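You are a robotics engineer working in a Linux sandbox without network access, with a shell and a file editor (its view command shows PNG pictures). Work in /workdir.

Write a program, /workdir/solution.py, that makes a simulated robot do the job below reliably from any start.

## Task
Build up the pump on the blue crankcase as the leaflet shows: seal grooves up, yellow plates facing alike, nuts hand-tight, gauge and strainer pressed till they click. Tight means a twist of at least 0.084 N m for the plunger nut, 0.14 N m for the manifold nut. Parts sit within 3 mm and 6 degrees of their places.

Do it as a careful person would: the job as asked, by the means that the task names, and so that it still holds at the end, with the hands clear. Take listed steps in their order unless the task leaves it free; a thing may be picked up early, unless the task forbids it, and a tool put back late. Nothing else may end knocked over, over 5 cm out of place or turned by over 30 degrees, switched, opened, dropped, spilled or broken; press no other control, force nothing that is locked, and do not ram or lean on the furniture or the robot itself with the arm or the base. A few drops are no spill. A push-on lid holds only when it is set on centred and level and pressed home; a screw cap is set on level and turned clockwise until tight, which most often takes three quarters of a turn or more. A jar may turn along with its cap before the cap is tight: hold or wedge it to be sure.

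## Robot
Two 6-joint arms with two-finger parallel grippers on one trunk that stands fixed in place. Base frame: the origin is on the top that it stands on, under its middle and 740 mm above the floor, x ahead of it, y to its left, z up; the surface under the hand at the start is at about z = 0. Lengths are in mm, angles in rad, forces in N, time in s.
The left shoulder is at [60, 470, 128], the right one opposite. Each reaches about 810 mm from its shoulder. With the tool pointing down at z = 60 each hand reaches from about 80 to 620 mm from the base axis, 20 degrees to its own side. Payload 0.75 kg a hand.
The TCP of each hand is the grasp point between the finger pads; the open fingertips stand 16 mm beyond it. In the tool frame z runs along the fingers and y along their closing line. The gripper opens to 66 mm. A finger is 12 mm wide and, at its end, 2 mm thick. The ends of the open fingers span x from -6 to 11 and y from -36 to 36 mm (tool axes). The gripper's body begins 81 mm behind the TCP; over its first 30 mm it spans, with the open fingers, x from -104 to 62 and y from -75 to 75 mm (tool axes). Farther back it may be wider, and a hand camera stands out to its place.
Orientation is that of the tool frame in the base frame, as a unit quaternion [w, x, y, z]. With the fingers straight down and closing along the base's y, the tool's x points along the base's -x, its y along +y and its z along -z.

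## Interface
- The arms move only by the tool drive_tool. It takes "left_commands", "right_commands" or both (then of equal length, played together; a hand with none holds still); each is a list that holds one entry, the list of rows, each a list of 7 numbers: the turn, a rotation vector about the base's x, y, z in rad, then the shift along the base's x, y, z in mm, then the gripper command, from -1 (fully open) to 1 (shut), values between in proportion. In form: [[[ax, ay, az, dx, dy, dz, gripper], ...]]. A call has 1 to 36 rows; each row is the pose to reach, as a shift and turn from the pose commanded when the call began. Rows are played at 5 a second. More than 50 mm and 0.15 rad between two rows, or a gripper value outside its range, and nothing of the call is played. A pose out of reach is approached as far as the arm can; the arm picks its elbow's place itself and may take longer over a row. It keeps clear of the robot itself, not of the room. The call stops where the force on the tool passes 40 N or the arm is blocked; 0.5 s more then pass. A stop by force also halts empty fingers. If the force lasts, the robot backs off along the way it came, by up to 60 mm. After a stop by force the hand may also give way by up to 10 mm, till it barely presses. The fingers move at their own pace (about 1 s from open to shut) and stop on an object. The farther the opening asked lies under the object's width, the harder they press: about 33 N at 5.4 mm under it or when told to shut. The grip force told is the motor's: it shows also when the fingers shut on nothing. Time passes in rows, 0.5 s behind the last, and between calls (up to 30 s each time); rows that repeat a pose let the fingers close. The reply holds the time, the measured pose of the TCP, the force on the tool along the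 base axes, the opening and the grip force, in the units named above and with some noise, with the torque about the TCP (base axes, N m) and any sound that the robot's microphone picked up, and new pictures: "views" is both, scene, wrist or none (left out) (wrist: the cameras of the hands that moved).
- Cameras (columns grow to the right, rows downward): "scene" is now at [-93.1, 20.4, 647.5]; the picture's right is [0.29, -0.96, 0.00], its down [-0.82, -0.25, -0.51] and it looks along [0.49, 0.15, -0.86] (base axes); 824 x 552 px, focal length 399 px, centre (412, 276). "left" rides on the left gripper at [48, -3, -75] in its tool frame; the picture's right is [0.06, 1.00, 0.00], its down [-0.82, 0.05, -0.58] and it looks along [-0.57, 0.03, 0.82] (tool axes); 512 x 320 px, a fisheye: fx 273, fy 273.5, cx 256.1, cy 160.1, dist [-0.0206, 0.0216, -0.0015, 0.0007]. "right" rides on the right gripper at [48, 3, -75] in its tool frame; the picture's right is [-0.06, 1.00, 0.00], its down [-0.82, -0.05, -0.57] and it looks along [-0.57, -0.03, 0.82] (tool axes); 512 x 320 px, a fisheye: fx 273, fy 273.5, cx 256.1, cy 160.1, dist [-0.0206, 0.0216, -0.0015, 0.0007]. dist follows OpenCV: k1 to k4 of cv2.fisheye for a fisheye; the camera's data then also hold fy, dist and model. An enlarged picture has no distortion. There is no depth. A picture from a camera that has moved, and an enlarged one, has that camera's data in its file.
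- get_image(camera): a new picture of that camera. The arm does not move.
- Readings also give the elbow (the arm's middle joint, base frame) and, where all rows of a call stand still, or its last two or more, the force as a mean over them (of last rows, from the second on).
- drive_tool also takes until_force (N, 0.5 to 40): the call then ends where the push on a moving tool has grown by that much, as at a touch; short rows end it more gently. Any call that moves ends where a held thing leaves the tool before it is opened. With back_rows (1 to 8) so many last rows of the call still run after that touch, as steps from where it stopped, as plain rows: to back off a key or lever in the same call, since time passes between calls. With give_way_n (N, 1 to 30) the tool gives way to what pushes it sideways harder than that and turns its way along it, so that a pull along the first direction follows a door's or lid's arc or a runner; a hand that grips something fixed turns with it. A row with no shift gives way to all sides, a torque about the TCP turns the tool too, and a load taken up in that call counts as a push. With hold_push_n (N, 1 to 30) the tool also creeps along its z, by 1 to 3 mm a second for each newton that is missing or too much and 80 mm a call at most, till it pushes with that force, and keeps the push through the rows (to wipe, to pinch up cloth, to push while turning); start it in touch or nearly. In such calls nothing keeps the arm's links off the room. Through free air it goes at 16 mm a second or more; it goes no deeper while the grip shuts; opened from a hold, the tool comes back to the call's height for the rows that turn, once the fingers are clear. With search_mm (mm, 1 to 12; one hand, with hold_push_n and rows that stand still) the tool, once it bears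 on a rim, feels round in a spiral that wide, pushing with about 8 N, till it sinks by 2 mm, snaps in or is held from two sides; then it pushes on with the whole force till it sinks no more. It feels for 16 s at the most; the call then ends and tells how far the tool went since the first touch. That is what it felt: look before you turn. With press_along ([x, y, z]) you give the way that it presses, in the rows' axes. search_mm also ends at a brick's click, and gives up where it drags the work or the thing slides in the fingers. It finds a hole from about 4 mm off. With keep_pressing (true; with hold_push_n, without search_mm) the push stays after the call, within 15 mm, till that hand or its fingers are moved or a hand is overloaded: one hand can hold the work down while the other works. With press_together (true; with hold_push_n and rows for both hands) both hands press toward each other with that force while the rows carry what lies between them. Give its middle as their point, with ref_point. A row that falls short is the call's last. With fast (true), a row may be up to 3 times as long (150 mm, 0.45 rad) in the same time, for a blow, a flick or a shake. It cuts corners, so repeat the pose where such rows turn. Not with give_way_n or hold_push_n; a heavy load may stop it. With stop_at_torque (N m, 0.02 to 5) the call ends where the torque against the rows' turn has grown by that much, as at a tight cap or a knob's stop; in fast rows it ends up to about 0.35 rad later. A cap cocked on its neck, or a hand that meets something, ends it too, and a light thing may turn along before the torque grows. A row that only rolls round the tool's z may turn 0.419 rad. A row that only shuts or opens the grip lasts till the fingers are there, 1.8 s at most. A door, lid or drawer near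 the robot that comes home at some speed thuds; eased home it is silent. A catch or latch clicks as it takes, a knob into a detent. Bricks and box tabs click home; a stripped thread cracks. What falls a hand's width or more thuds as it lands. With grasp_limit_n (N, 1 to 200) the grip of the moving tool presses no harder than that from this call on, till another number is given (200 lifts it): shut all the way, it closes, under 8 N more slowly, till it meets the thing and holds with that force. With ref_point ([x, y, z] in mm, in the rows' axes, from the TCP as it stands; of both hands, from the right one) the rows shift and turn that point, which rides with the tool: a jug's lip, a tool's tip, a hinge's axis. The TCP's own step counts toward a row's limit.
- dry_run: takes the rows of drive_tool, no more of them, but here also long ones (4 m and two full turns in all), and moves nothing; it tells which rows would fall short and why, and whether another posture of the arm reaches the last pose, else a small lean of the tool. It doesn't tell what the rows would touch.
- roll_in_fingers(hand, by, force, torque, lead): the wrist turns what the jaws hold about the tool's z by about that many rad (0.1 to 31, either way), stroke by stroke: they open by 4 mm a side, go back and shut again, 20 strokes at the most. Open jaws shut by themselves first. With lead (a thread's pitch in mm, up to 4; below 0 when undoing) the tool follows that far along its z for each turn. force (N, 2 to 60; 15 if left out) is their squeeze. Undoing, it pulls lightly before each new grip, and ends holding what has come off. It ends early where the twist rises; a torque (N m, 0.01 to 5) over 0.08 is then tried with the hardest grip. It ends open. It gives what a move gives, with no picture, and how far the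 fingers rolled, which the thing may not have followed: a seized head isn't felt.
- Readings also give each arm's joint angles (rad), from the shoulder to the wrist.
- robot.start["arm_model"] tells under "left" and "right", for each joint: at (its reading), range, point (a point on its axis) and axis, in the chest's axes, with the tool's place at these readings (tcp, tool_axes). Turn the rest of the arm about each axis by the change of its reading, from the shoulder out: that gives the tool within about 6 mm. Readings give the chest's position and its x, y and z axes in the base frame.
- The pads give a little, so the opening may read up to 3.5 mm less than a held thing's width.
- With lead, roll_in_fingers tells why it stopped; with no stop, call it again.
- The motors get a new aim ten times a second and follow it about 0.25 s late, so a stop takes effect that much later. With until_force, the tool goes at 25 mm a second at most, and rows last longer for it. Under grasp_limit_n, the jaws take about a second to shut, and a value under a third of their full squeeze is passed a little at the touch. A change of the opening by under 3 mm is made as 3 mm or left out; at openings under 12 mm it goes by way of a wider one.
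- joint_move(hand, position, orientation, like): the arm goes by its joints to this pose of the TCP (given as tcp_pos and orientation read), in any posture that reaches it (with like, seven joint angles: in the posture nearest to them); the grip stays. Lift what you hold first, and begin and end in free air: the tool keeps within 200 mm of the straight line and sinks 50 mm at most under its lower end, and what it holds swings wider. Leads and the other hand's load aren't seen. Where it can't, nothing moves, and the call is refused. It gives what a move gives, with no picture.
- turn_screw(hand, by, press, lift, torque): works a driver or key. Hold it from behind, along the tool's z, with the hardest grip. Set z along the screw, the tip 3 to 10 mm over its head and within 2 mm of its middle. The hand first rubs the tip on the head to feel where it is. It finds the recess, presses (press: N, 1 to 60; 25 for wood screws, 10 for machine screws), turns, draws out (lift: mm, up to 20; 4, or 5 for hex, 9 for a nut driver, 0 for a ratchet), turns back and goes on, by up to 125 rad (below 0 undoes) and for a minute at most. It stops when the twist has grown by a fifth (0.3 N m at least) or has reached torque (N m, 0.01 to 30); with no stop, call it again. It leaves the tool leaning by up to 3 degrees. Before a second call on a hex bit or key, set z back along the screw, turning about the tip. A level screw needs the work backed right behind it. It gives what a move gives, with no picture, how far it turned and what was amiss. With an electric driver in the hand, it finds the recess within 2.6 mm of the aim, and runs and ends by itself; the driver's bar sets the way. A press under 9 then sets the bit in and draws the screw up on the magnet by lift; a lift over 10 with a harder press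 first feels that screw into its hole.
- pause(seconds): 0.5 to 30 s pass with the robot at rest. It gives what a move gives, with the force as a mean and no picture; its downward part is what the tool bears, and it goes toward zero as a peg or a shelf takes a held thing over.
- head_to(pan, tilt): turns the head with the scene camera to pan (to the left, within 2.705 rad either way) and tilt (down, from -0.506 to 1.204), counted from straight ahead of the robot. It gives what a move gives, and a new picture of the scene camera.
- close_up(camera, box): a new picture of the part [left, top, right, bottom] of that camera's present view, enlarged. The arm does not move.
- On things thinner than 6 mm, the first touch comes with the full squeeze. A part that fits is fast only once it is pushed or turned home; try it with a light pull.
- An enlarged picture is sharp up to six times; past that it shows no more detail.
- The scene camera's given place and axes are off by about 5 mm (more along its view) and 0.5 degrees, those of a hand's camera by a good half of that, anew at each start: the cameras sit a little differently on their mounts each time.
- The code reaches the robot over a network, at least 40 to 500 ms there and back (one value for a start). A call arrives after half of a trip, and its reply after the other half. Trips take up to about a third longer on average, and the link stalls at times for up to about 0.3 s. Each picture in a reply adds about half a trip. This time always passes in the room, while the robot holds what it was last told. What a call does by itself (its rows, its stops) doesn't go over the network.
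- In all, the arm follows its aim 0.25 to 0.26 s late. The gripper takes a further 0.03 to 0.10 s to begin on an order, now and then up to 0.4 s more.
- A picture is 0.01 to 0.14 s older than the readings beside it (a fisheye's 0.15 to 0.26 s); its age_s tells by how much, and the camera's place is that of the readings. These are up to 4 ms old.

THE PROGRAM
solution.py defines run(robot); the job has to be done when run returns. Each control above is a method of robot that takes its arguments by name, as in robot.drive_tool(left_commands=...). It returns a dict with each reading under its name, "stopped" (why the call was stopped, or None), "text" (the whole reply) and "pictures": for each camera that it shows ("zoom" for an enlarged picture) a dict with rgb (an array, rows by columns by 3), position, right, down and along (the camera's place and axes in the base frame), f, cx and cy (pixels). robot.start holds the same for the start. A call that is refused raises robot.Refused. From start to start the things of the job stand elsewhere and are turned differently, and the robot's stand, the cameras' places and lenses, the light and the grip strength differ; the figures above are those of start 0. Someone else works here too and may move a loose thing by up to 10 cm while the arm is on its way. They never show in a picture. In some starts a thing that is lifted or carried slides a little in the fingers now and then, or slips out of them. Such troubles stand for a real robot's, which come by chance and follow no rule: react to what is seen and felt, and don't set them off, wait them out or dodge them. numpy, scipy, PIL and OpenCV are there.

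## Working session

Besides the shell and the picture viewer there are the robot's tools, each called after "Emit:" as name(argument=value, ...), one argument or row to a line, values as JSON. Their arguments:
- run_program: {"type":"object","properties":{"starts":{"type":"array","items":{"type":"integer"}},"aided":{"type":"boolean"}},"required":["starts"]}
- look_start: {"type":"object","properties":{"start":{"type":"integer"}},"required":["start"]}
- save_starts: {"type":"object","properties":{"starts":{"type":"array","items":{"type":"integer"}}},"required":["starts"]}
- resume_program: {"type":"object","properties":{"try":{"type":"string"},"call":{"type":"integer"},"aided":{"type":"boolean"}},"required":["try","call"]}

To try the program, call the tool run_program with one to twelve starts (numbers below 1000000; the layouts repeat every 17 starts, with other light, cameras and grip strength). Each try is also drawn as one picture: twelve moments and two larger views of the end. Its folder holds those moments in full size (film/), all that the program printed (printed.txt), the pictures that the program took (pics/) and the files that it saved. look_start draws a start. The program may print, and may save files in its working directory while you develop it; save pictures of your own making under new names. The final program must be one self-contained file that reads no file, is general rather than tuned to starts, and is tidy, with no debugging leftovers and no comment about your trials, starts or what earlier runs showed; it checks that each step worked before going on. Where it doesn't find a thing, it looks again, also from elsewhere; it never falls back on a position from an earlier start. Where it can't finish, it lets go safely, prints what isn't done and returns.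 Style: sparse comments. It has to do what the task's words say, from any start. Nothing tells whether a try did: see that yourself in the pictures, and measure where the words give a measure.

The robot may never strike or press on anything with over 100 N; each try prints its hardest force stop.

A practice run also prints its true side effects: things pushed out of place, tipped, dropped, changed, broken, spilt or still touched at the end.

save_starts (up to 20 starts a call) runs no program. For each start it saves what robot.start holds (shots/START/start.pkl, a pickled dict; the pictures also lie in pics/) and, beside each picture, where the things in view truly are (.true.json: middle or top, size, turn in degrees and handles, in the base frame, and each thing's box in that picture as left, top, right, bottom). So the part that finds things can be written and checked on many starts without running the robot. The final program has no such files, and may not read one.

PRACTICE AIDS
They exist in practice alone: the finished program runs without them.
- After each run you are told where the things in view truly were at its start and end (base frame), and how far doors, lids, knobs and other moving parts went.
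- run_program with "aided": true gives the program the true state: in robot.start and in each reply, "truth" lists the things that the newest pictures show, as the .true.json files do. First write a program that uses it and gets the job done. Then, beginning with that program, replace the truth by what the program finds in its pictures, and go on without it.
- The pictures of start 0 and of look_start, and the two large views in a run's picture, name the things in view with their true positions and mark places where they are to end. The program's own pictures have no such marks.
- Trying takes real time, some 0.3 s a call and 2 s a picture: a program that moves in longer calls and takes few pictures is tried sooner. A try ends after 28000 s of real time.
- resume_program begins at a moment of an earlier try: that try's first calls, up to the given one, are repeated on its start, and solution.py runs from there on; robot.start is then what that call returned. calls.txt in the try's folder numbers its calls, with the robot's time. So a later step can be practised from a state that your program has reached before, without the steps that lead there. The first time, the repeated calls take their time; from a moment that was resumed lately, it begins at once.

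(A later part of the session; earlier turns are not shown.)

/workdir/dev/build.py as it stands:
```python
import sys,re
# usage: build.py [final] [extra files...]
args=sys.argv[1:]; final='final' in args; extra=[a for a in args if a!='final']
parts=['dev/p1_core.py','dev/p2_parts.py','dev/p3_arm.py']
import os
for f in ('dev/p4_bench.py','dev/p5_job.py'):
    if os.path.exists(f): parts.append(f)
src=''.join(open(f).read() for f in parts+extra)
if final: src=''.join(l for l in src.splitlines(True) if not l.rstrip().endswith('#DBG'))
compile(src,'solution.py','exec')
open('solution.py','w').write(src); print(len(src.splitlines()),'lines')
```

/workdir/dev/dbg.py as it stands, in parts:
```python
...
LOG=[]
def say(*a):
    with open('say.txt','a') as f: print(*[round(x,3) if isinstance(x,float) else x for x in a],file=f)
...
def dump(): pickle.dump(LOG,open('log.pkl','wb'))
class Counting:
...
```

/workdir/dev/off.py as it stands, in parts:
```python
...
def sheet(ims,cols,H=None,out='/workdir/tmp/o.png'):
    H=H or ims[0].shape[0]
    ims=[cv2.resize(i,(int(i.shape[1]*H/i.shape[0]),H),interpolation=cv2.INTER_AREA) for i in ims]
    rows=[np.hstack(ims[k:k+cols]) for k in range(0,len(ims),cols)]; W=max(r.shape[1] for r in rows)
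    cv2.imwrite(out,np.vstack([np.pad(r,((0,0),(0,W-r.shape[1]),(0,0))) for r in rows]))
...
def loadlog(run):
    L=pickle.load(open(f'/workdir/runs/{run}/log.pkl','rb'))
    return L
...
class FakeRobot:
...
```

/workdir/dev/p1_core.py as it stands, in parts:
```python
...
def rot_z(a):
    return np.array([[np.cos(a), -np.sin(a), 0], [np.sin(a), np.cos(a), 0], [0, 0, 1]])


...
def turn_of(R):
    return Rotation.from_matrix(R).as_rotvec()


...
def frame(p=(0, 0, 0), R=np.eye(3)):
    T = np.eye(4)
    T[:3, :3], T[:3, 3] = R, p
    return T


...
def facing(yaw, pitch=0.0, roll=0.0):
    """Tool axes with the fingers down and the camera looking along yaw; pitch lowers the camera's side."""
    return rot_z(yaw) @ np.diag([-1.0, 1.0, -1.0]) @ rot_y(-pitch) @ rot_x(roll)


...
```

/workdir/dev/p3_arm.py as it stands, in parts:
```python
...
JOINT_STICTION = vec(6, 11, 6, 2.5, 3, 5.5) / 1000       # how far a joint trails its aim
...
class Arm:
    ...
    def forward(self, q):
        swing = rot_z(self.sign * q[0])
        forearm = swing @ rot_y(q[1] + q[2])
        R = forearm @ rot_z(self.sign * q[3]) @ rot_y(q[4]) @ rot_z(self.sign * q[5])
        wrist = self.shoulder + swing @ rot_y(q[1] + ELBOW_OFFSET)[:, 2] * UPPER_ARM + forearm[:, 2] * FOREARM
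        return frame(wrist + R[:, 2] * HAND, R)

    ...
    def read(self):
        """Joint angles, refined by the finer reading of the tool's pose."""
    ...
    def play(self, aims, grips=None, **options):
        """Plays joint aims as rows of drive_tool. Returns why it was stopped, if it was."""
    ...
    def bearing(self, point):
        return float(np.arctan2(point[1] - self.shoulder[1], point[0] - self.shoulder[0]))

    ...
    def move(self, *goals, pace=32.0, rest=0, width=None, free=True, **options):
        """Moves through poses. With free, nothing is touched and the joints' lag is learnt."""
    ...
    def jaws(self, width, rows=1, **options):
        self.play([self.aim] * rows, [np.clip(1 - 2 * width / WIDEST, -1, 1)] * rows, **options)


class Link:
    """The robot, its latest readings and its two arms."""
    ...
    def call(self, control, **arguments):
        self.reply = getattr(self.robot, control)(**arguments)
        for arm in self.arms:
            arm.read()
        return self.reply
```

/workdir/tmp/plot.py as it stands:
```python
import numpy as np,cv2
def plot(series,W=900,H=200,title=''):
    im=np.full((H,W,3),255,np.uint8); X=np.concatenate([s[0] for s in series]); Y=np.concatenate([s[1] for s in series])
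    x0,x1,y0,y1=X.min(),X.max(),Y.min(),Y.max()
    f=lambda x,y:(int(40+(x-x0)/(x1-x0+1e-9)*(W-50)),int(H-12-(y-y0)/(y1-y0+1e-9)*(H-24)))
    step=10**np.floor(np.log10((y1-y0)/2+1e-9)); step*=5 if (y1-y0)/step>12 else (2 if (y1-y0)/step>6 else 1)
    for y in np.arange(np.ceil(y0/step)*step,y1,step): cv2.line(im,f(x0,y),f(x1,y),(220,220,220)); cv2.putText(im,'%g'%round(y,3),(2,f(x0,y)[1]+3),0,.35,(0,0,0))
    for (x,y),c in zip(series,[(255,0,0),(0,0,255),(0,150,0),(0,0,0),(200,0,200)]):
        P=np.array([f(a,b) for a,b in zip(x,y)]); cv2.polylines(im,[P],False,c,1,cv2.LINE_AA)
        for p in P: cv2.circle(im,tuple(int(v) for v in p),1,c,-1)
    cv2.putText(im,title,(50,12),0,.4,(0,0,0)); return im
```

View /workdir/tmp/o.png

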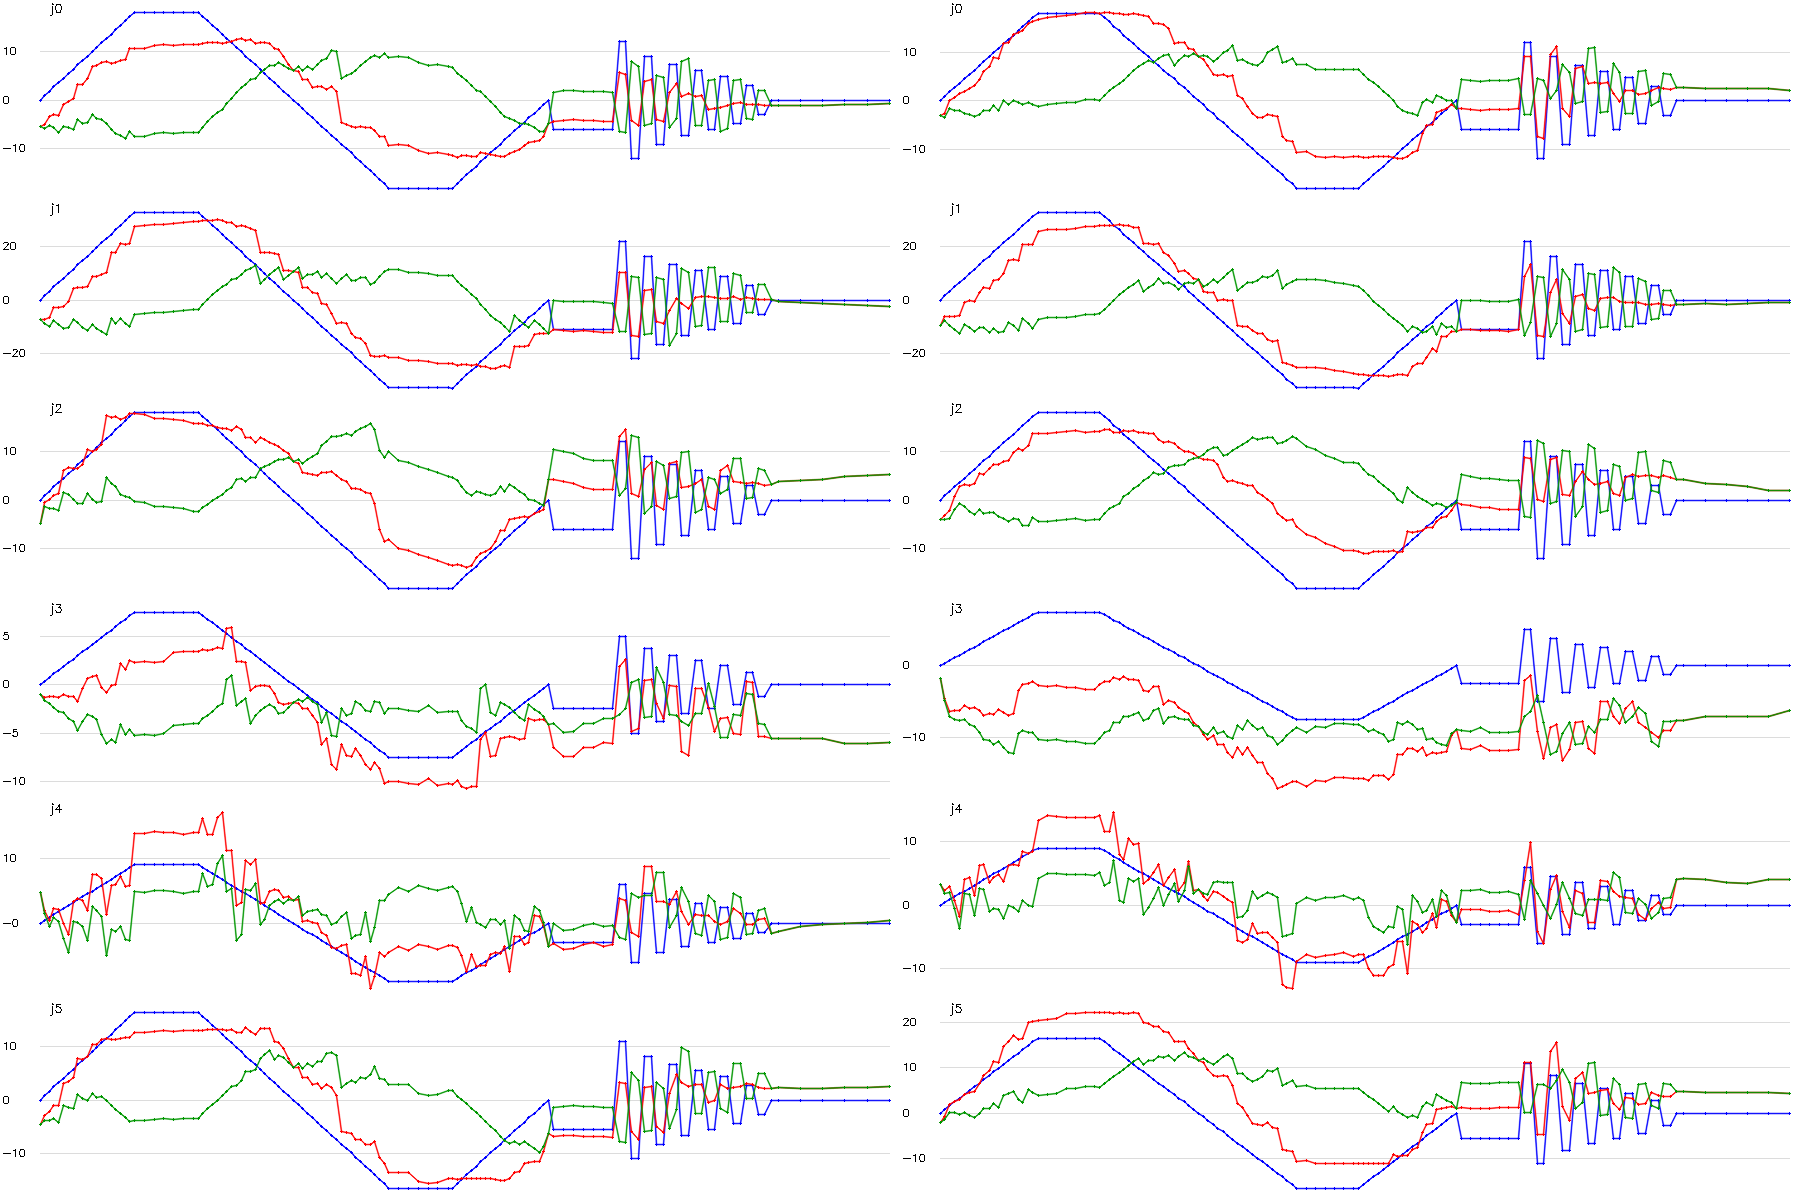

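```bash
cd /workdir && cat > dev/x4.py <<'EOF'

def run(robot):
    try: go(Counting(robot))
    finally: dump()
def go(robot):
    link=Link(robot); L,R=link.arms
    L.move(frame((275,200,200),facing(0)),rest=2)
    base=L.q.copy(); 
    def rec(tag): LOG.append(dict(tag=tag,t=link.reply['time'],aim=L.aim.copy(),q=L.q.copy(),f=link.reply['left_wrist_force']))
    def to(d,rows=1,tag='step',**kw):
        a=L.aim.copy(); L.play([a+(base+d-a)*(k+1)/rows for k in range(rows)],**kw); rec(tag)
    def wait(n,s):
        for _ in range(n): link.call('pause',seconds=s); rec('pause')
    S=JOINT_STICTION
    for k in range(20): to(0*S)
    wait(10,.5)
    for k in range(10): to(0*S,5)
    wait(5,.5)
    for k in range(20): to(S*.001*k)
    wait(5,.5)
    for k in range(10): to(S*0); wait(1,.5)
    for k in range(20):
        link.call('drive_tool',right_commands=[[[0,0,0,0,0,1,-1]]],views='none'); rec('other')
    for k in range(10): L.jaws(20+20*(k%2)); rec('jaws')
    for k in range(20): to(0*S,until_force=20)
    say(link.reply['text'])
EOF
python dev/build.py dev/dbg.py dev/x4.py
```

```text
1141 lines
```

Emit:
run_program(
  starts=[0],
)

```text
start 0: the program ran to its end; ended at 130 s after 141 calls; force stops 0; side effects: none; picture: runs/016_start0/film.png
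truly, at the start (base frame, mm): oil seal middle [114.0, 195.0, 4.0], turned 106.0 degrees; ceramic plunger middle [358.0, 158.0, 15.0], turned -38.0 degrees; seal housing middle [74.0, 136.0, 6.0], turned 48.0 degrees; water seal middle [320.0, -45.0, 5.0], turned -178.0 degrees; oil seal middle [118.0, 340.0, 4.0], turned 164.0 degrees; ceramic plunger middle [278.0, 363.0, 15.0], turned -100.0 degrees; seal housing middle [430.0, 104.0, 6.0], turned -146.0 degrees; water seal middle [182.0, 28.0, 5.0], turned -80.0 degrees; oil seal middle [363.0, 287.0, 4.0], turned -81.0 degrees; ceramic plunger middle [422.0, 183.0, 15.0], turned 82.0 degrees; seal housing middle [294.0, -183.0, 6.0], turned 66.0 degrees; water seal middle [344.0, -103.0, 5.0], turned -30.0 degrees; pump manifold middle [453.0, -75.0, 26.0], turned 100.0 degrees; plunger nut middle [475.0, 198.0, 6.0], turned 56.0 degrees; plunger nut middle [484.0, 466.0, 6.0], turned 72.0 degrees; plunger nut middle [317.0, 377.0, 6.0], turned -56.0 degrees
truly, at the end (base frame, mm): oil seal middle [114.0, 195.0, 4.0], turned 106.0 degrees; ceramic plunger middle [358.0, 158.0, 15.0], turned -38.0 degrees; seal housing middle [74.0, 136.0, 6.0], turned 48.0 degrees; water seal middle [320.0, -45.0, 5.0], turned -178.0 degrees; oil seal middle [118.0, 340.0, 4.0], turned 164.0 degrees; ceramic plunger middle [278.0, 363.0, 15.0], turned -100.0 degrees; seal housing middle [430.0, 104.0, 6.0], turned -146.0 degrees; water seal middle [182.0, 28.0, 5.0], turned -80.0 degrees; oil seal middle [363.0, 287.0, 4.0], turned -81.0 degrees; ceramic plunger middle [422.0, 183.0, 15.0], turned 82.0 degrees; seal housing middle [294.0, -183.0, 6.0], turned 66.0 degrees; water seal middle [344.0, -103.0, 5.0], turned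 -30.0 degrees; pump manifold middle [453.0, -75.0, 26.0], turned 100.0 degrees; plunger nut middle [475.0, 198.0, 6.0], turned 56.0 degrees; plunger nut middle [484.0, 466.0, 6.0], turned 72.0 degrees; plunger nut middle [317.0, 377.0, 6.0], turned -56.0 degrees
```

```bash
cd /workdir && cat runs/016_start0/say.txt; cat > tmp/a.py <<'EOF'
exec(open('dev/off.py').read()); exec(open('tmp/plot.py').read())
ims=[]
L=loadlog('016_start0'); arm=Link(FakeRobot()).arms[0]
t=np.arange(len(L)); A=np.array([l['aim'] for l in L]); Q=np.array([l['q'] for l in L])
D=np.array([np.r_[arm.forward(q)[:3,3]-arm.forward(A[0])[:3,3],1e3*turn_of(arm.forward(q)[:3,:3]@arm.forward(A[0])[:3,:3].T)] for q in Q])
for j in range(6):
    ims.append(plot([(t,1e3*(Q[:,j]-A[0,j]))],title='j%d'%j,H=160)); ims.append(plot([(t,D[:,j])],title='xyzabc'[j],H=160))
sheet(ims,2)
print([(i,l['tag']) for i,l in enumerate(L) if i==0 or l['tag']!=L[i-1]['tag']])
EOF
python tmp/a.py
```

```text
time: 130.1
left_tcp_pos: [272.9, 200.6, 196.6]
left_orientation: [0.002, 0.001, 1.0, 0.01]
left_wrist_force: [1.1, -0.1, 1.2]
left_mean force: [0.64, -0.28, 0.36]
left_wrist_torque: [0.01, 0.06, -0.01]
left_gripper_width: 40.3
left_gripper_force: 0.1
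left_joint angles: [0.909, -0.038, 0.0, 1.723, -0.014, 1.471, 0.909]
left_elbow: [89.0, 432.0, 430.0]
right_tcp_pos: [300.4, -470.4, 344.8]
right_orientation: [-0.009, 0.003, 1.0, -0.001]
right_wrist_force: [-3.0, -0.5, -1.5]
right_mean force: [-1.43, -0.19, -1.09]
right_wrist_torque: [0.04, -0.05, 0.02]
right_gripper_width: 66.1
right_gripper_force: 0.0
right_joint angles: [0.0, -0.307, 0.0, 1.494, -0.002, 1.974, 0.003]
right_elbow: [25.9, -470.1, 432.0]
left joints allow a turn about the tool's z of: [3.84, -2.094]
chest position: [-0.1, 0.1, 128.1]
chest axes: [[1.0, 0.0, 0.0], [0.0, 1.0, 0.0], [0.0, 0.0, 1.0]]
head pan, tilt: [0.297, 1.038]
[(0, 'step'), (20, 'pause'), (30, 'step'), (40, 'pause'), (45, 'step'), (65, 'pause'), (70, 'step'), (71, 'pause'), (72, 'step'), (73, 'pause'), (74, 'step'), (75, 'pause'), (76, 'step'), (77, 'pause'), (78, 'step'), (79, 'pause'), (80, 'step'), (81, 'pause'), (82, 'step'), (83, 'pause'), (84, 'step'), (85, 'pause'), (86, 'step'), (87, 'pause'), (88, 'step'), (89, 'pause'), (90, 'other'), (110, 'jaws'), (120, 'step')]
```

View /workdir/tmp/o.png

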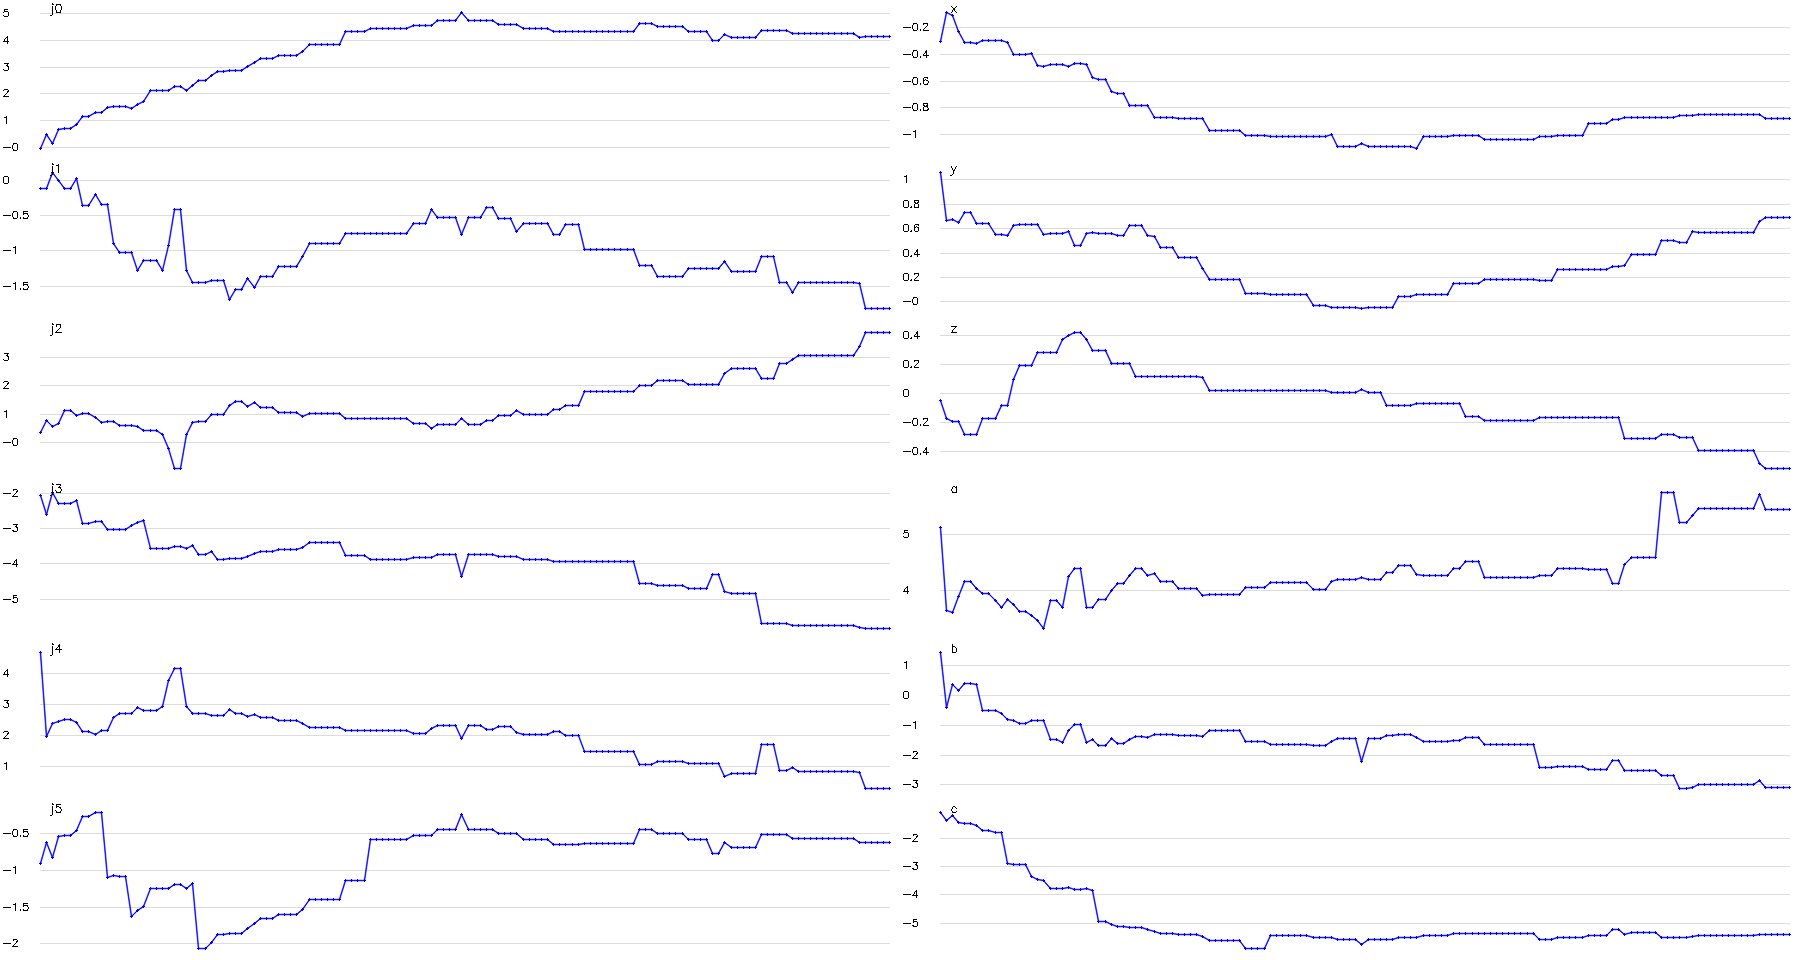

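```bash
cd /workdir && cat > tmp/a.py <<'EOF'
exec(open('dev/off.py').read()); exec(open('tmp/plot.py').read())
L=loadlog('015_start0'); arm=Link(FakeRobot()).arms[0]
A=np.array([l['aim'] for l in L]); Q=np.array([l['q'] for l in L])
np.set_printoptions(precision=1,suppress=True,linewidth=200)
for i in range(14,75):
    q=Q[i];print(i,L[i]['tag'][:2],'dq',1e3*(Q[i]-Q[i-1]),'q-a',1e3*(Q[i]-A[i]),'dp',arm.forward(q)[:3,3]-arm.forward(Q[i-1])[:3,3],np.array(L[i]['f']))
EOF
python tmp/a.py
```

```text
14 st dq [ 0.1  0.5  5.9 -0.5 -5.6  0.1] q-a [ -4.8 -12.9   4.6  -6.   -5.   -0. ] dp [-0.1  0.3 -1.9] [ 2.9 -1.5  3.4]
15 st dq [-0.4  7.6 -0.3  0.7  4.5 -0.3] q-a [-6.1 -7.   3.4 -5.7 -0.9 -1.1] dp [-0.2  0.3 -2.5] [-1.6  5.  -0.1]
16 st dq [ 0.2 -0.1  0.1  0.1  0.1  0.1] q-a [-6.8 -8.8  2.7 -6.  -1.3 -1.9] dp [-0.1 -0.   0. ] [-2.   4.4  0.4]
17 st dq [ 0.5  3.5 -0.7  2.2  1.2  0.1] q-a [-7.2 -6.9  1.1 -4.2 -0.5 -2.6] dp [-0.4 -0.5 -1. ] [-1.9  3.6 -0.6]
18 st dq [ 0.3 -0.2  0.5 -0.7 -1.5  0.2] q-a [-7.8 -8.7  0.7 -5.2 -2.5 -3.2] dp [ 0.1 -0.1 -0.1] [ 1.2 -0.4  2.6]
19 st dq [2.2 0.3 0.7 0.9 0.3 0. ] q-a [ -6.5 -10.1   0.5  -4.6  -2.7  -4. ] dp [-0.9 -0.4 -0.3] [0.  0.7 2.6]
20 st dq [-0.1  6.4  0.1 -0.2  8.   1. ] q-a [-7.5 -5.4 -0.3 -5.2  4.8 -3.8] dp [-0.7  1.1 -2.1] [-3.2  6.3 -1. ]
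21 pa dq [ 0.1  0.1 -0.2  0.1 -0.1  0.1] q-a [-7.4 -5.2 -0.5 -5.1  4.7 -3.8] dp [-0.  -0.1 -0. ] [-1.8  5.  -2. ]
22 pa dq [ 0.4  0.6 -0.8 -0.1  0.3  0.2] q-a [-6.9 -4.6 -1.4 -5.2  5.  -3.6] dp [ 0.  -0.2  0. ] [-1.8  4.6 -1. ]
23 pa dq [ 0.3  0.  -0.   0.1 -0.   0.1] q-a [-6.7 -4.6 -1.4 -5.1  5.  -3.4] dp [-0.1 -0.1 -0. ] [-1.1  3.9 -1.3]
24 pa dq [-0.3  0.1 -0.2  0.8 -0.1 -0.2] q-a [-6.9 -4.4 -1.6 -4.2  4.9 -3.6] dp [-0.  -0.1 -0. ] [-1.3  4.  -0.8]
25 pa dq [ 0.3  0.4 -0.2  0.1 -0.3  0.1] q-a [-6.7 -4.  -1.8 -4.1  4.6 -3.5] dp [-0.  -0.2 -0.1] [-1.2  4.2 -0.6]
26 pa dq [ 0.1  0.5 -0.5  0.1  0.3  0.1] q-a [-6.5 -3.4 -2.3 -4.   4.9 -3.4] dp [ 0.  -0.1 -0. ] [-2.   3.7 -1.7]
27 st dq [0. 0. 0. 0. 0. 0.] q-a [-6.5 -3.4 -2.3 -4.   4.9 -3.4] dp [0. 0. 0.] [-1.2  3.2 -0.7]
28 st dq [ 0.   0.2 -0.   0.2  2.3  0. ] q-a [-5.6 -1.6 -1.5 -3.5  7.6 -2.6] dp [-0.3  0.3 -0. ] [-0.4  2.1 -0.8]
29 st dq [ 0.2  0.1 -0.3 -0.1 -2.4  0.1] q-a [-4.5  0.1 -0.9 -3.2  5.6 -1.7] dp [ 0.3 -0.5  0. ] [ 1.2 -1.2  0.9]
30 st dq [ 0.1  0.1 -0.2  0.1 -0.1  0.1] q-a [-3.5  1.9 -0.1 -2.7  6.  -0.8] dp [-0.  -0.1 -0. ] [-1.8  2.4 -2.3]
31 st dq [-0.1  0.1 -0.3  0.2  2.7 -0.1] q-a [-2.7  3.6  0.5 -2.2  9.1 -0. ] dp [-0.3  0.4  0.1] [-1.3  1.6 -2.5]
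32 st dq [-0.1 -0.3 -0.3 -0.1  0.8 -0.1] q-a [-1.9  5.   1.1 -1.9 10.4  0.8] dp [-0.   0.1  0.2] [-1.6  2.1 -3.1]
33 st dq [ 0.2 -0.7 -0.   2.1 -5.9 -0. ] q-a [-0.8  5.9  1.9  0.5  4.9  1.6] dp [ 0.3 -1.2  0.2] [ 3.  -4.5  0.6]
34 st dq [ 0.1 -0.  -0.3  0.1  0.   0.1] q-a [0.2 7.6 2.5 1.  5.4 2.4] dp [-0.  -0.1  0.1] [ 1.6 -2.8 -0.4]
35 st dq [ 0.4 -1.3  0.7 -3.5 -8.4 -0.6] q-a [ 1.6  7.9  4.1 -2.1 -2.6  2.7] dp [ 1.3 -0.8  0.1] [ 4.6 -5.2 -0.1]
36 st dq [ 0.1  0.2 -0.6  0.1  0.5  0.1] q-a [ 2.6  9.7  4.5 -1.7 -1.7  3.6] dp [-0.  -0.1  0.1] [ 0.5 -1.7 -2.7]
37 st dq [-0.2 -0.4 -1.6 -0.1  6.5  0.9] q-a [ 3.3 10.9  3.8 -1.5  5.2  5.3] dp [-0.5  0.8  0.7] [-1.7  1.1 -5.2]
38 st dq [ 0.1 -0.7  0.  -2.9 -0.6 -0.8] q-a [ 4.2 11.9  4.7 -4.   5.   5.3] dp [0.5 0.3 0.2] [ 1.1 -1.2 -3.8]
39 st dq [-0.8 -0.7 -1.1  0.4  0.7 -0.5] q-a [ 4.3 12.9  4.5 -3.2  6.1  5.7] dp [0.2 0.  0.6] [ 2.3 -2.7 -2.5]
40 st dq [ 0.4 -8.2  1.   0.2 -6.7  1.2] q-a [ 5.6  6.3  6.4 -2.7 -0.1  7.7] dp [ 0.3 -0.6  2.5] [ 2.  -5.  -1.2]
41 st dq [-0.2 -0.2 -0.4 -0.1  0.2 -0.1] q-a [ 6.3  7.7  6.9 -2.4  0.5  8.5] dp [0.1 0.  0.2] [ 0.9 -4.5 -1.7]
42 st dq [-0.1  0.2 -0.6 -0.   1.7 -0. ] q-a [ 7.1  9.5  7.2 -2.   2.7  9.2] dp [-0.1  0.2  0.1] [ 1.1 -2.2 -3.9]
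43 st dq [-1.  -0.3 -0.3 -0.7  0.3 -2.5] q-a [ 7.  10.9  7.8 -2.4  3.4  7.6] dp [0.4 0.3 0.2] [ 0.1 -1.4 -4.7]
44 st dq [-0.3 -0.5 -0.4 -0.9 -0.1 -0.1] q-a [ 7.6 12.1  8.3 -2.9  3.7  8.3] dp [0.3 0.1 0.3] [-0.6 -1.6 -4.8]
45 st dq [-1.4 -6.1 -0.8 -0.3 -1.1 -1.2] q-a [ 7.1  7.6  8.3 -2.8  3.1  8. ] dp [0.5 0.3 2.3] [ 1.2 -2.5 -4. ]
46 st dq [-1.6 -0.  -0.6  0.1  0.1 -1.8] q-a [ 6.4  9.3  8.6 -2.3  3.6  7. ] dp [0.5 0.2 0.2] [ 0.2 -1.4 -4. ]
47 st dq [-1.2 -0.3 -1.7  0.1 -0.5 -1.6] q-a [ 6.1 10.6  7.8 -1.8  3.5  6.2] dp [ 0.6 -0.2  0.6] [-1.2 -0.2 -5.4]
48 st dq [-0.2 -0.2 -0.4 -0.1  0.2 -0.1] q-a [ 6.8 12.1  8.3 -1.5  4.1  6.9] dp [0.1 0.  0.2] [-0.8 -0.8 -5. ]
49 st dq [-1.7 -5.6 -1.8 -0.6 -3.4 -1.8] q-a [ 6.   8.1  7.4 -1.7  1.2  5.9] dp [ 1.  -0.2  2.4] [ 1.5 -4.7 -1.5]
50 st dq [ 0.  -0.1 -0.1 -0.   0.1 -0. ] q-a [ 6.9  9.6  8.2 -1.4  1.7  6.8] dp [-0.   0.   0.1] [ 2.2 -3.2 -1.8]
51 st dq [-1.6 -1.8 -0.3 -0.7 -0.2 -1.3] q-a [ 6.2  9.5  8.8 -1.7  2.   6.3] dp [0.6 0.4 0.7] [ 1.8 -3.8 -2. ]
52 st dq [ 0.2 -0.4 -0.2 -0.7 -0.2  0.1] q-a [ 7.3 10.7  9.5 -2.   2.2  7.2] dp [ 0.1 -0.   0.2] [ 1.6 -4.7 -2.5]
53 st dq [-0.  -3.7  0.6 -2.3 -1.3 -0.9] q-a [ 8.2  8.6 11.  -3.9  1.3  7.2] dp [0.3 0.4 1.1] [ 1.8 -3.7 -1.4]
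54 st dq [-0.6 -0.3 -0.   0.7 -0.5  0.7] q-a [ 8.4  9.9 11.9 -2.9  1.2  8.7] dp [ 0.1 -0.   0.1] [ 1.9 -4.1 -1.6]
55 st dq [ 0.7 -3.3  0.2 -2.7 -1.9 -0.5] q-a [10.   8.2 13.  -5.3 -0.2  9. ] dp [0.3 0.1 1.1] [ 1.5 -4.5 -1.1]
56 st dq [-1.1 -3.7 -0.8 -0.4 -0.2 -1.5] q-a [ 9.9  6.1 13.1 -5.3  0.1  8.3] dp [0.4 0.3 1.5] [ 1.  -4.8 -2.1]
57 st dq [-6.3  0.2 -0.9  2.5  0.4 -6.8] q-a [ 4.4  8.  13.1 -2.4  1.   2.3] dp [1.4 0.9 0.2] [-0.4 -1.2 -4.3]
58 st dq [-0.3 -0.2 -0.3 -1.1  0.2 -0.1] q-a [ 5.   9.4 13.7 -3.2  1.7  3. ] dp [0.3 0.2 0.2] [ 0.5 -1.9 -2.6]
59 st dq [-0.4 -3.8 -1.4 -0.1 -4.5 -0.2] q-a [ 5.4  7.3 13.2 -2.9 -2.3  3.6] dp [ 0.7 -0.6  1.7] [ 1.7 -2.7 -2.5]
60 st dq [-0.3 -1.7 -0.1  0.8 -0.1 -1.2] q-a [ 6.1  7.3 14.  -1.7 -2.   3.2] dp [-0.1  0.   0.6] [ 0.4 -3.4 -2.7]
61 st dq [ 0.2 -0.4 -0.2 -0.7 -0.2  0.1] q-a [ 7.1  8.6 14.7 -2.1 -1.7  4.2] dp [ 0.1 -0.   0.2] [ 0.1 -2.1 -4.2]
62 st dq [-0.2 -1.8 -0.7 -0.9  2.9 -1.1] q-a [ 7.8  8.4 15.  -2.6  1.7  3.9] dp [-0.1  0.6  0.8] [ 0.1 -1.  -4.9]
63 st dq [ 0.  -4.4 -0.2 -0.5 -4.9  0. ] q-a [ 8.7  5.7 15.6 -2.7 -2.8  4.8] dp [ 0.5 -0.5  1.6] [ 1.2 -3.3 -2.9]
64 st dq [-0.6 -0.6 -2.   0.7  1.7  0.6] q-a [ 9.   6.7 14.5 -1.7 -0.6  6.3] dp [ 0.1 -0.   0.8] [-1.1 -0.1 -5.5]
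65 st dq [-1.2  0.3 -5.3 -0.6  3.7 -3.1] q-a [ 8.8  8.6 10.1 -1.9  3.6  4. ] dp [ 0.7 -0.1  1.5] [-1.7  0.6 -5.1]
66 st dq [-0.1  0.3 -2.3 -1.5 -0.6 -1. ] q-a [ 9.6 10.5  8.7 -3.   3.5  3.9] dp [ 0.7 -0.3  0.6] [-1.6  0.4 -5.4]
67 st dq [-1.7 -0.9  0.2  0.2  0.5 -1.9] q-a [ 8.8 11.3  9.8 -2.5  4.4  2.8] dp [0.3 0.5 0.2] [-1.1 -0.7 -6.5]
68 pa dq [ 0.1 -0.1 -1.8  0.   1.   0. ] q-a [ 8.9 11.3  8.  -2.5  5.4  2.9] dp [ 0.1 -0.2  0.6] [-1.  -1.8 -4.6]
69 pa dq [-0.1 -1.  -0.2 -0.2 -0.5 -0. ] q-a [ 8.8 10.3  7.8 -2.7  4.9  2.8] dp [ 0.1 -0.   0.4] [-0.4 -0.2 -4.8]
70 pa dq [-1.1 -0.1 -0.9 -0.1  0.9 -1.5] q-a [ 7.7 10.2  6.9 -2.8  5.8  1.3] dp [0.3 0.3 0.3] [ 0.2 -2.7 -3.2]
71 pa dq [-0.6 -0.3 -0.6  0.6 -0.4 -0.3] q-a [ 7.1  9.8  6.3 -2.2  5.4  0.9] dp [ 0.2 -0.1  0.3] [ 0.  -1.7 -2.6]
72 pa dq [ 0.1 -0.6 -0.6 -0.7 -0.4  0.1] q-a [ 7.2  9.2  5.7 -2.9  5.   1. ] dp [ 0.2 -0.1  0.4] [-0.1 -1.  -3.3]
73 pa dq [-0.4 -0.1 -0.8  0.2  0.5  0.8] q-a [ 6.8  9.1  4.9 -2.7  5.5  1.8] dp [0.1 0.  0.3] [ 0.7 -2.1 -3.1]
74 st dq [-0.2 -0.  -0.3 -0.1  0.  -0.1] q-a [ 6.7  9.1  4.6 -2.8  5.6  1.7] dp [0.1 0.  0.1] [-0.2 -1.3 -2.4]
```

```bash
cd /workdir && cat > tmp/a.py <<'EOF'
exec(open('dev/off.py').read())
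for s in (0,1):
    L=loadlog('015_start%d'%s); arm=Link(FakeRobot()).arms[0]
    A=np.array([l['aim'] for l in L]); Q=np.array([l['q'] for l in L]); F=np.array([l['f'] for l in L])
    F=F@rot_z(arm.bearing((275,200)))
    X=np.c_[1e3*(Q-A),np.ones(len(A))]
    C=np.linalg.lstsq(X,F,rcond=None)[0]; print(C.T); print('res',(F-X@C).std(0),'raw',F.std(0))
EOF
python tmp/a.py; grep -n "until_force\|hold_push" -r runs/0*/calls.txt | cut -c1-150 | awk -F: '{print $1}' | uniq -c
```

```text
[[ 0.52  0.04 -0.43  0.14 -0.62  0.02  3.99]
 [-0.14 -0.03  0.03 -0.11  0.03 -0.02 -0.43]
 [ 0.21 -0.21 -0.35  0.02 -0.33 -0.04  1.41]]
res [1.82 0.52 1.1 ] raw [2.6  1.11 2.87]
[[ 0.11 -0.   -0.13  0.42 -0.59  0.15  3.88]
 [-0.13 -0.07  0.03 -0.06  0.03  0.01 -0.33]
 [ 0.16 -0.29 -0.22  0.2  -0.26 -0.06  1.54]]
res [1.37 0.53 0.89] raw [1.9  1.01 3.12]
```

```bash
cd /workdir && cat > dev/x4.py <<'EOF'

def run(robot):
    try: go(Counting(robot))
    finally: dump()
def go(robot):
    link=Link(robot); L,R=link.arms
    L.move(frame((275,200,200),facing(0)),rest=2); L.play([L.q.copy()])
    def rec(tag): LOG.append(dict(tag=tag,t=link.reply['time'],q=L.q.copy(),f=link.reply['left_wrist_force'],m=link.reply['left_wrist_torque']))
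    def rows(rs,tag,**kw):
        link.call('drive_tool',left_commands=[[[*map(float,r),-1] for r in rs]],views='none',**kw); rec(tag)
    for step in (.02,.05,.1,.2,.5,1,2):
        for k in range(14): rows([[0,0,0,0,0,step*(-1)**k]],f'z{step}')
    for step in (.05,.2):
        for k in range(10): rows([[0,0,0,0,0,step*(-1)**k*(i+1)] for i in range(10)],f'10z{step}')
    for step in (.5,2):
        for k in range(12): rows([[0,0,0,0,0,step*(-1)**k]]*5,f'rest{step}')
    for step in (.002,.01):
        for k in range(12): rows([[0,0,step*(-1)**k,0,0,0]],f'roll{step}')
    for k in range(12): rows([[0,0,0,0,0,2*(-1)**k]],f'until',until_force=30)
    for k in range(12): rows([[0,0,0,0,0,2*(-1)**k]],f'give',give_way_n=30)
    for k in range(12): rows([[0,0,0,0,0,2*(-1)**k]],f'fast',fast=True)
EOF
python dev/build.py dev/dbg.py dev/x4.py
```

```text
1136 lines
```

Emit:
run_program(
  starts=[0],
)

```text
start 0: the program ran to its end; ended at 213 s after 204 calls; force stops 0; side effects: none; picture: runs/017_start0/film.png
truly, at the start (base frame, mm): oil seal middle [114.0, 195.0, 4.0], turned 106.0 degrees; ceramic plunger middle [358.0, 158.0, 15.0], turned -38.0 degrees; seal housing middle [74.0, 136.0, 6.0], turned 48.0 degrees; water seal middle [320.0, -45.0, 5.0], turned -178.0 degrees; oil seal middle [118.0, 340.0, 4.0], turned 164.0 degrees; ceramic plunger middle [278.0, 363.0, 15.0], turned -100.0 degrees; seal housing middle [430.0, 104.0, 6.0], turned -146.0 degrees; water seal middle [182.0, 28.0, 5.0], turned -80.0 degrees; oil seal middle [363.0, 287.0, 4.0], turned -81.0 degrees; ceramic plunger middle [422.0, 183.0, 15.0], turned 82.0 degrees; seal housing middle [294.0, -183.0, 6.0], turned 66.0 degrees; water seal middle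 [344.0, -103.0, 5.0], turned -30.0 degrees; pump manifold middle [453.0, -75.0, 26.0], turned 100.0 degrees; plunger nut middle [475.0, 198.0, 6.0], turned 56.0 degrees; plunger nut middle [484.0, 466.0, 6.0], turned 72.0 degrees; plunger nut middle [317.0, 377.0, 6.0], turned -56.0 degrees
truly, at the end (base frame, mm): oil seal middle [114.0, 195.0, 4.0], turned 106.0 degrees; ceramic plunger middle [358.0, 158.0, 15.0], turned -38.0 degrees; seal housing middle [74.0, 136.0, 6.0], turned 48.0 degrees; water seal middle [320.0, -45.0, 5.0], turned -178.0 degrees; oil seal middle [118.0, 340.0, 4.0], turned 164.0 degrees; ceramic plunger middle [278.0, 363.0, 15.0], turned -100.0 degrees; seal housing middle [430.0, 104.0, 6.0], turned -146.0 degrees; water seal middle [182.0, 28.0, 5.0], turned -80.0 degrees; oil seal middle [363.0, 287.0, 4.0], turned -81.0 degrees; ceramic plunger middle [422.0, 183.0, 15.0], turned 82.0 degrees; seal housing middle [294.0, -183.0, 6.0], turned 66.0 degrees; water seal middle [344.0, -103.0, 5.0], turned -30.0 degrees; pump manifold middle [453.0, -75.0, 26.0], turned 100.0 degrees; plunger nut middle [475.0, 198.0, 6.0], turned 56.0 degrees; plunger nut middle [484.0, 466.0, 6.0], turned 72.0 degrees; plunger nut middle [317.0, 377.0, 6.0], turned -56.0 degrees
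```

```bash
cd /workdir && cat runs/017_start0/say.txt; cat > tmp/a.py <<'EOF'
exec(open('dev/off.py').read()); exec(open('tmp/plot.py').read())
ims=[]
L=loadlog('017_start0'); arm=Link(FakeRobot()).arms[0]
t=np.arange(len(L)); Q=np.array([l['q'] for l in L]); A=Q
D=np.array([(arm.forward(q)[:3,3]-arm.forward(A[0])[:3,3])@rot_z(arm.bearing((275,200))) for q in Q]); F=np.array([l['f'] for l in L])@rot_z(arm.bearing((275,200)))
for j in range(6):
    ims.append(plot([(t,1e3*(Q[:,j]-A[0,j]))],title='j%d'%j,H=160)); ims.append(plot([(t,np.c_[D,F][:,j])],title=['rad','tan','z','Fr','Ft','Fz'][j],H=160))
sheet(ims,2)
print([(i,l['tag']) for i,l in enumerate(L) if i==0 or l['tag']!=L[i-1]['tag']])
EOF
python tmp/a.py
```

```text
[(0, 'z0.02'), (14, 'z0.05'), (28, 'z0.1'), (42, 'z0.2'), (56, 'z0.5'), (70, 'z1'), (84, 'z2'), (98, '10z0.05'), (108, '10z0.2'), (118, 'rest0.5'), (130, 'rest2'), (142, 'roll0.002'), (154, 'roll0.01'), (166, 'until'), (178, 'give'), (190, 'fast')]cat: runs/017_start0/say.txt: No such file or directory
```

View /workdir/tmp/o.png

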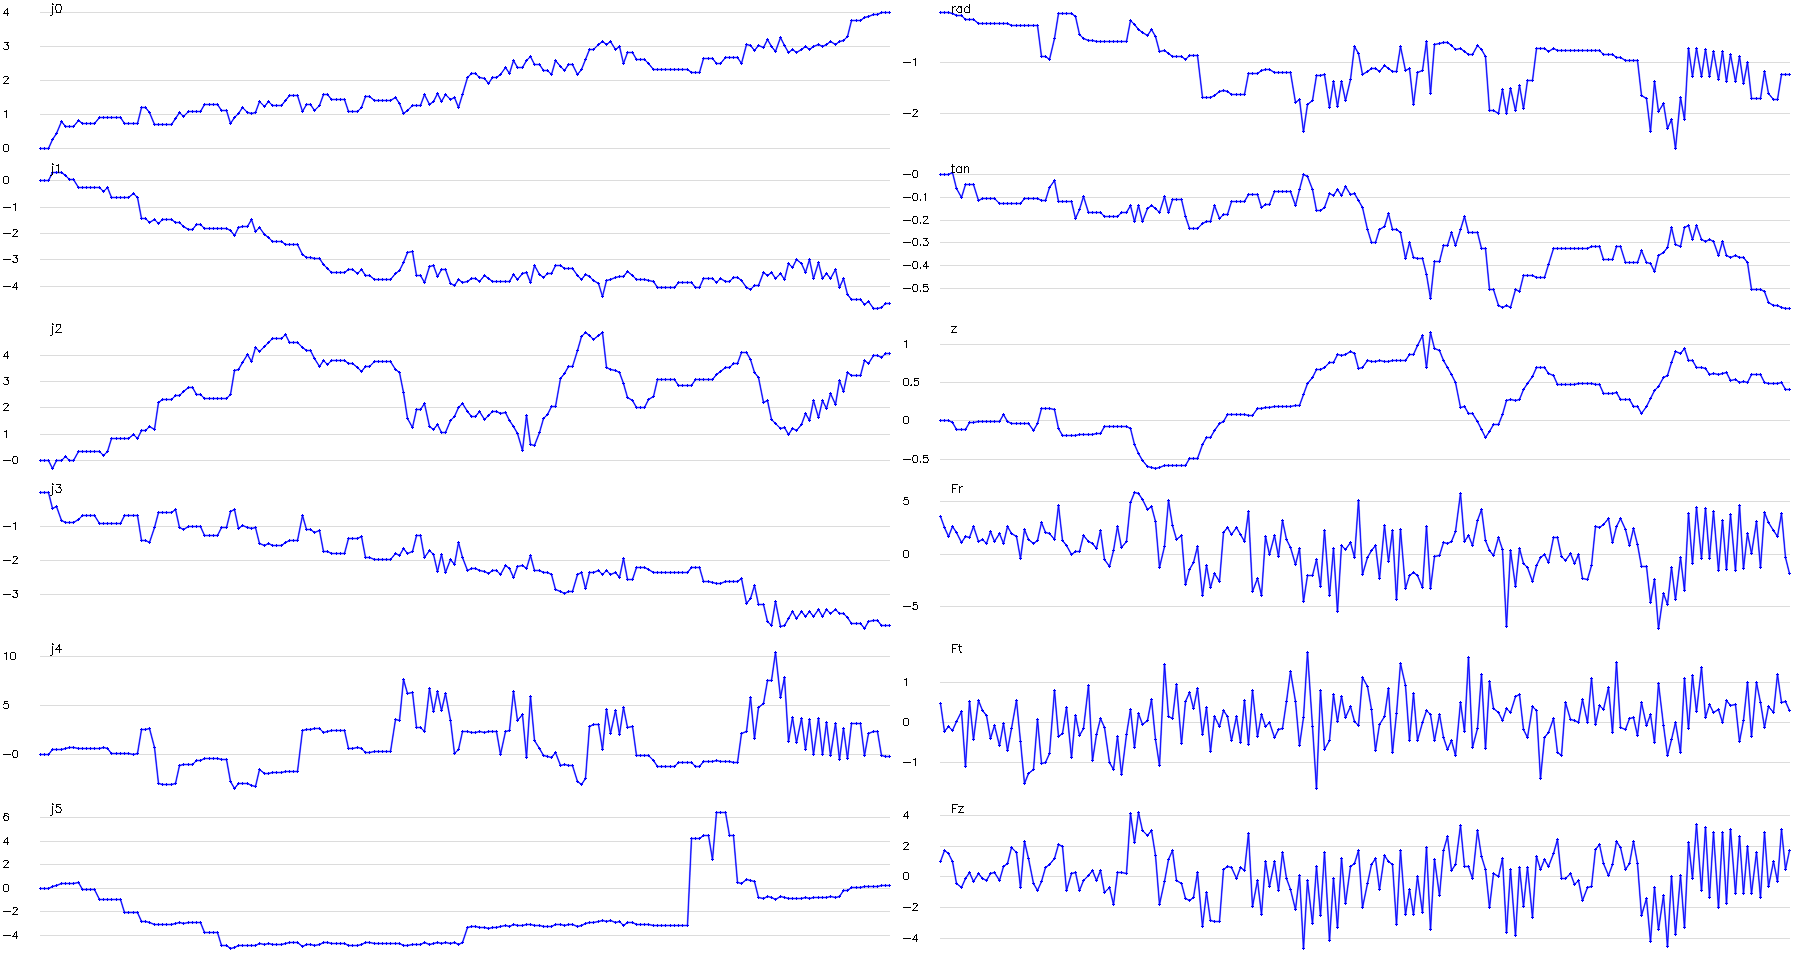

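```bash
cd /workdir && cat > dev/x4.py <<'EOF'

def run(robot):
    try: go(Counting(robot))
    finally: dump()
def go(robot):
    link=Link(robot); L,R=link.arms
    L.move(frame((275,200,200),facing(0)),rest=2)
    base=L.aim.copy(); 
    def rec(tag): LOG.append(dict(tag=tag,t=link.reply['time'],aim=L.aim.copy(),q=L.q.copy(),f=link.reply['left_wrist_force'],m=link.reply['left_wrist_torque']))
    def to(d,rows=1,tag='step'):
        a=L.aim.copy(); L.play([a+(base+d-a)*(k+1)/rows for k in range(rows)],give_way_n=30); rec(tag)
    def wait(n,s):
        for _ in range(n): link.call('pause',seconds=s); rec('pause')
    S=JOINT_STICTION
    for k in np.arange(0,3.01,.15): to(S*k)
    wait(6,1)
    for k in np.arange(3,-3.01,-.15): to(S*k)
    wait(6,1)
    for k in np.arange(-3,0.01,.15): to(S*k)
    to(S*-1); wait(6,1)
    for k in (2,-2,1.5,-1.5,1.2,-1.2,1,-1,.8,-.8,.5,-.5,0): to(S*k,2); wait(1,.5)
    wait(5,3)
    for k in (5,-5,5,-5): to(S*k,1); wait(2,.5)
    say(link.reply['text'])
    for k in (30,0):
        t=link.reply['time']; to(S*k,4); say(link.reply['time']-t,link.reply['text'])
EOF
python dev/build.py dev/dbg.py dev/x4.py
```

```text
1141 lines
```

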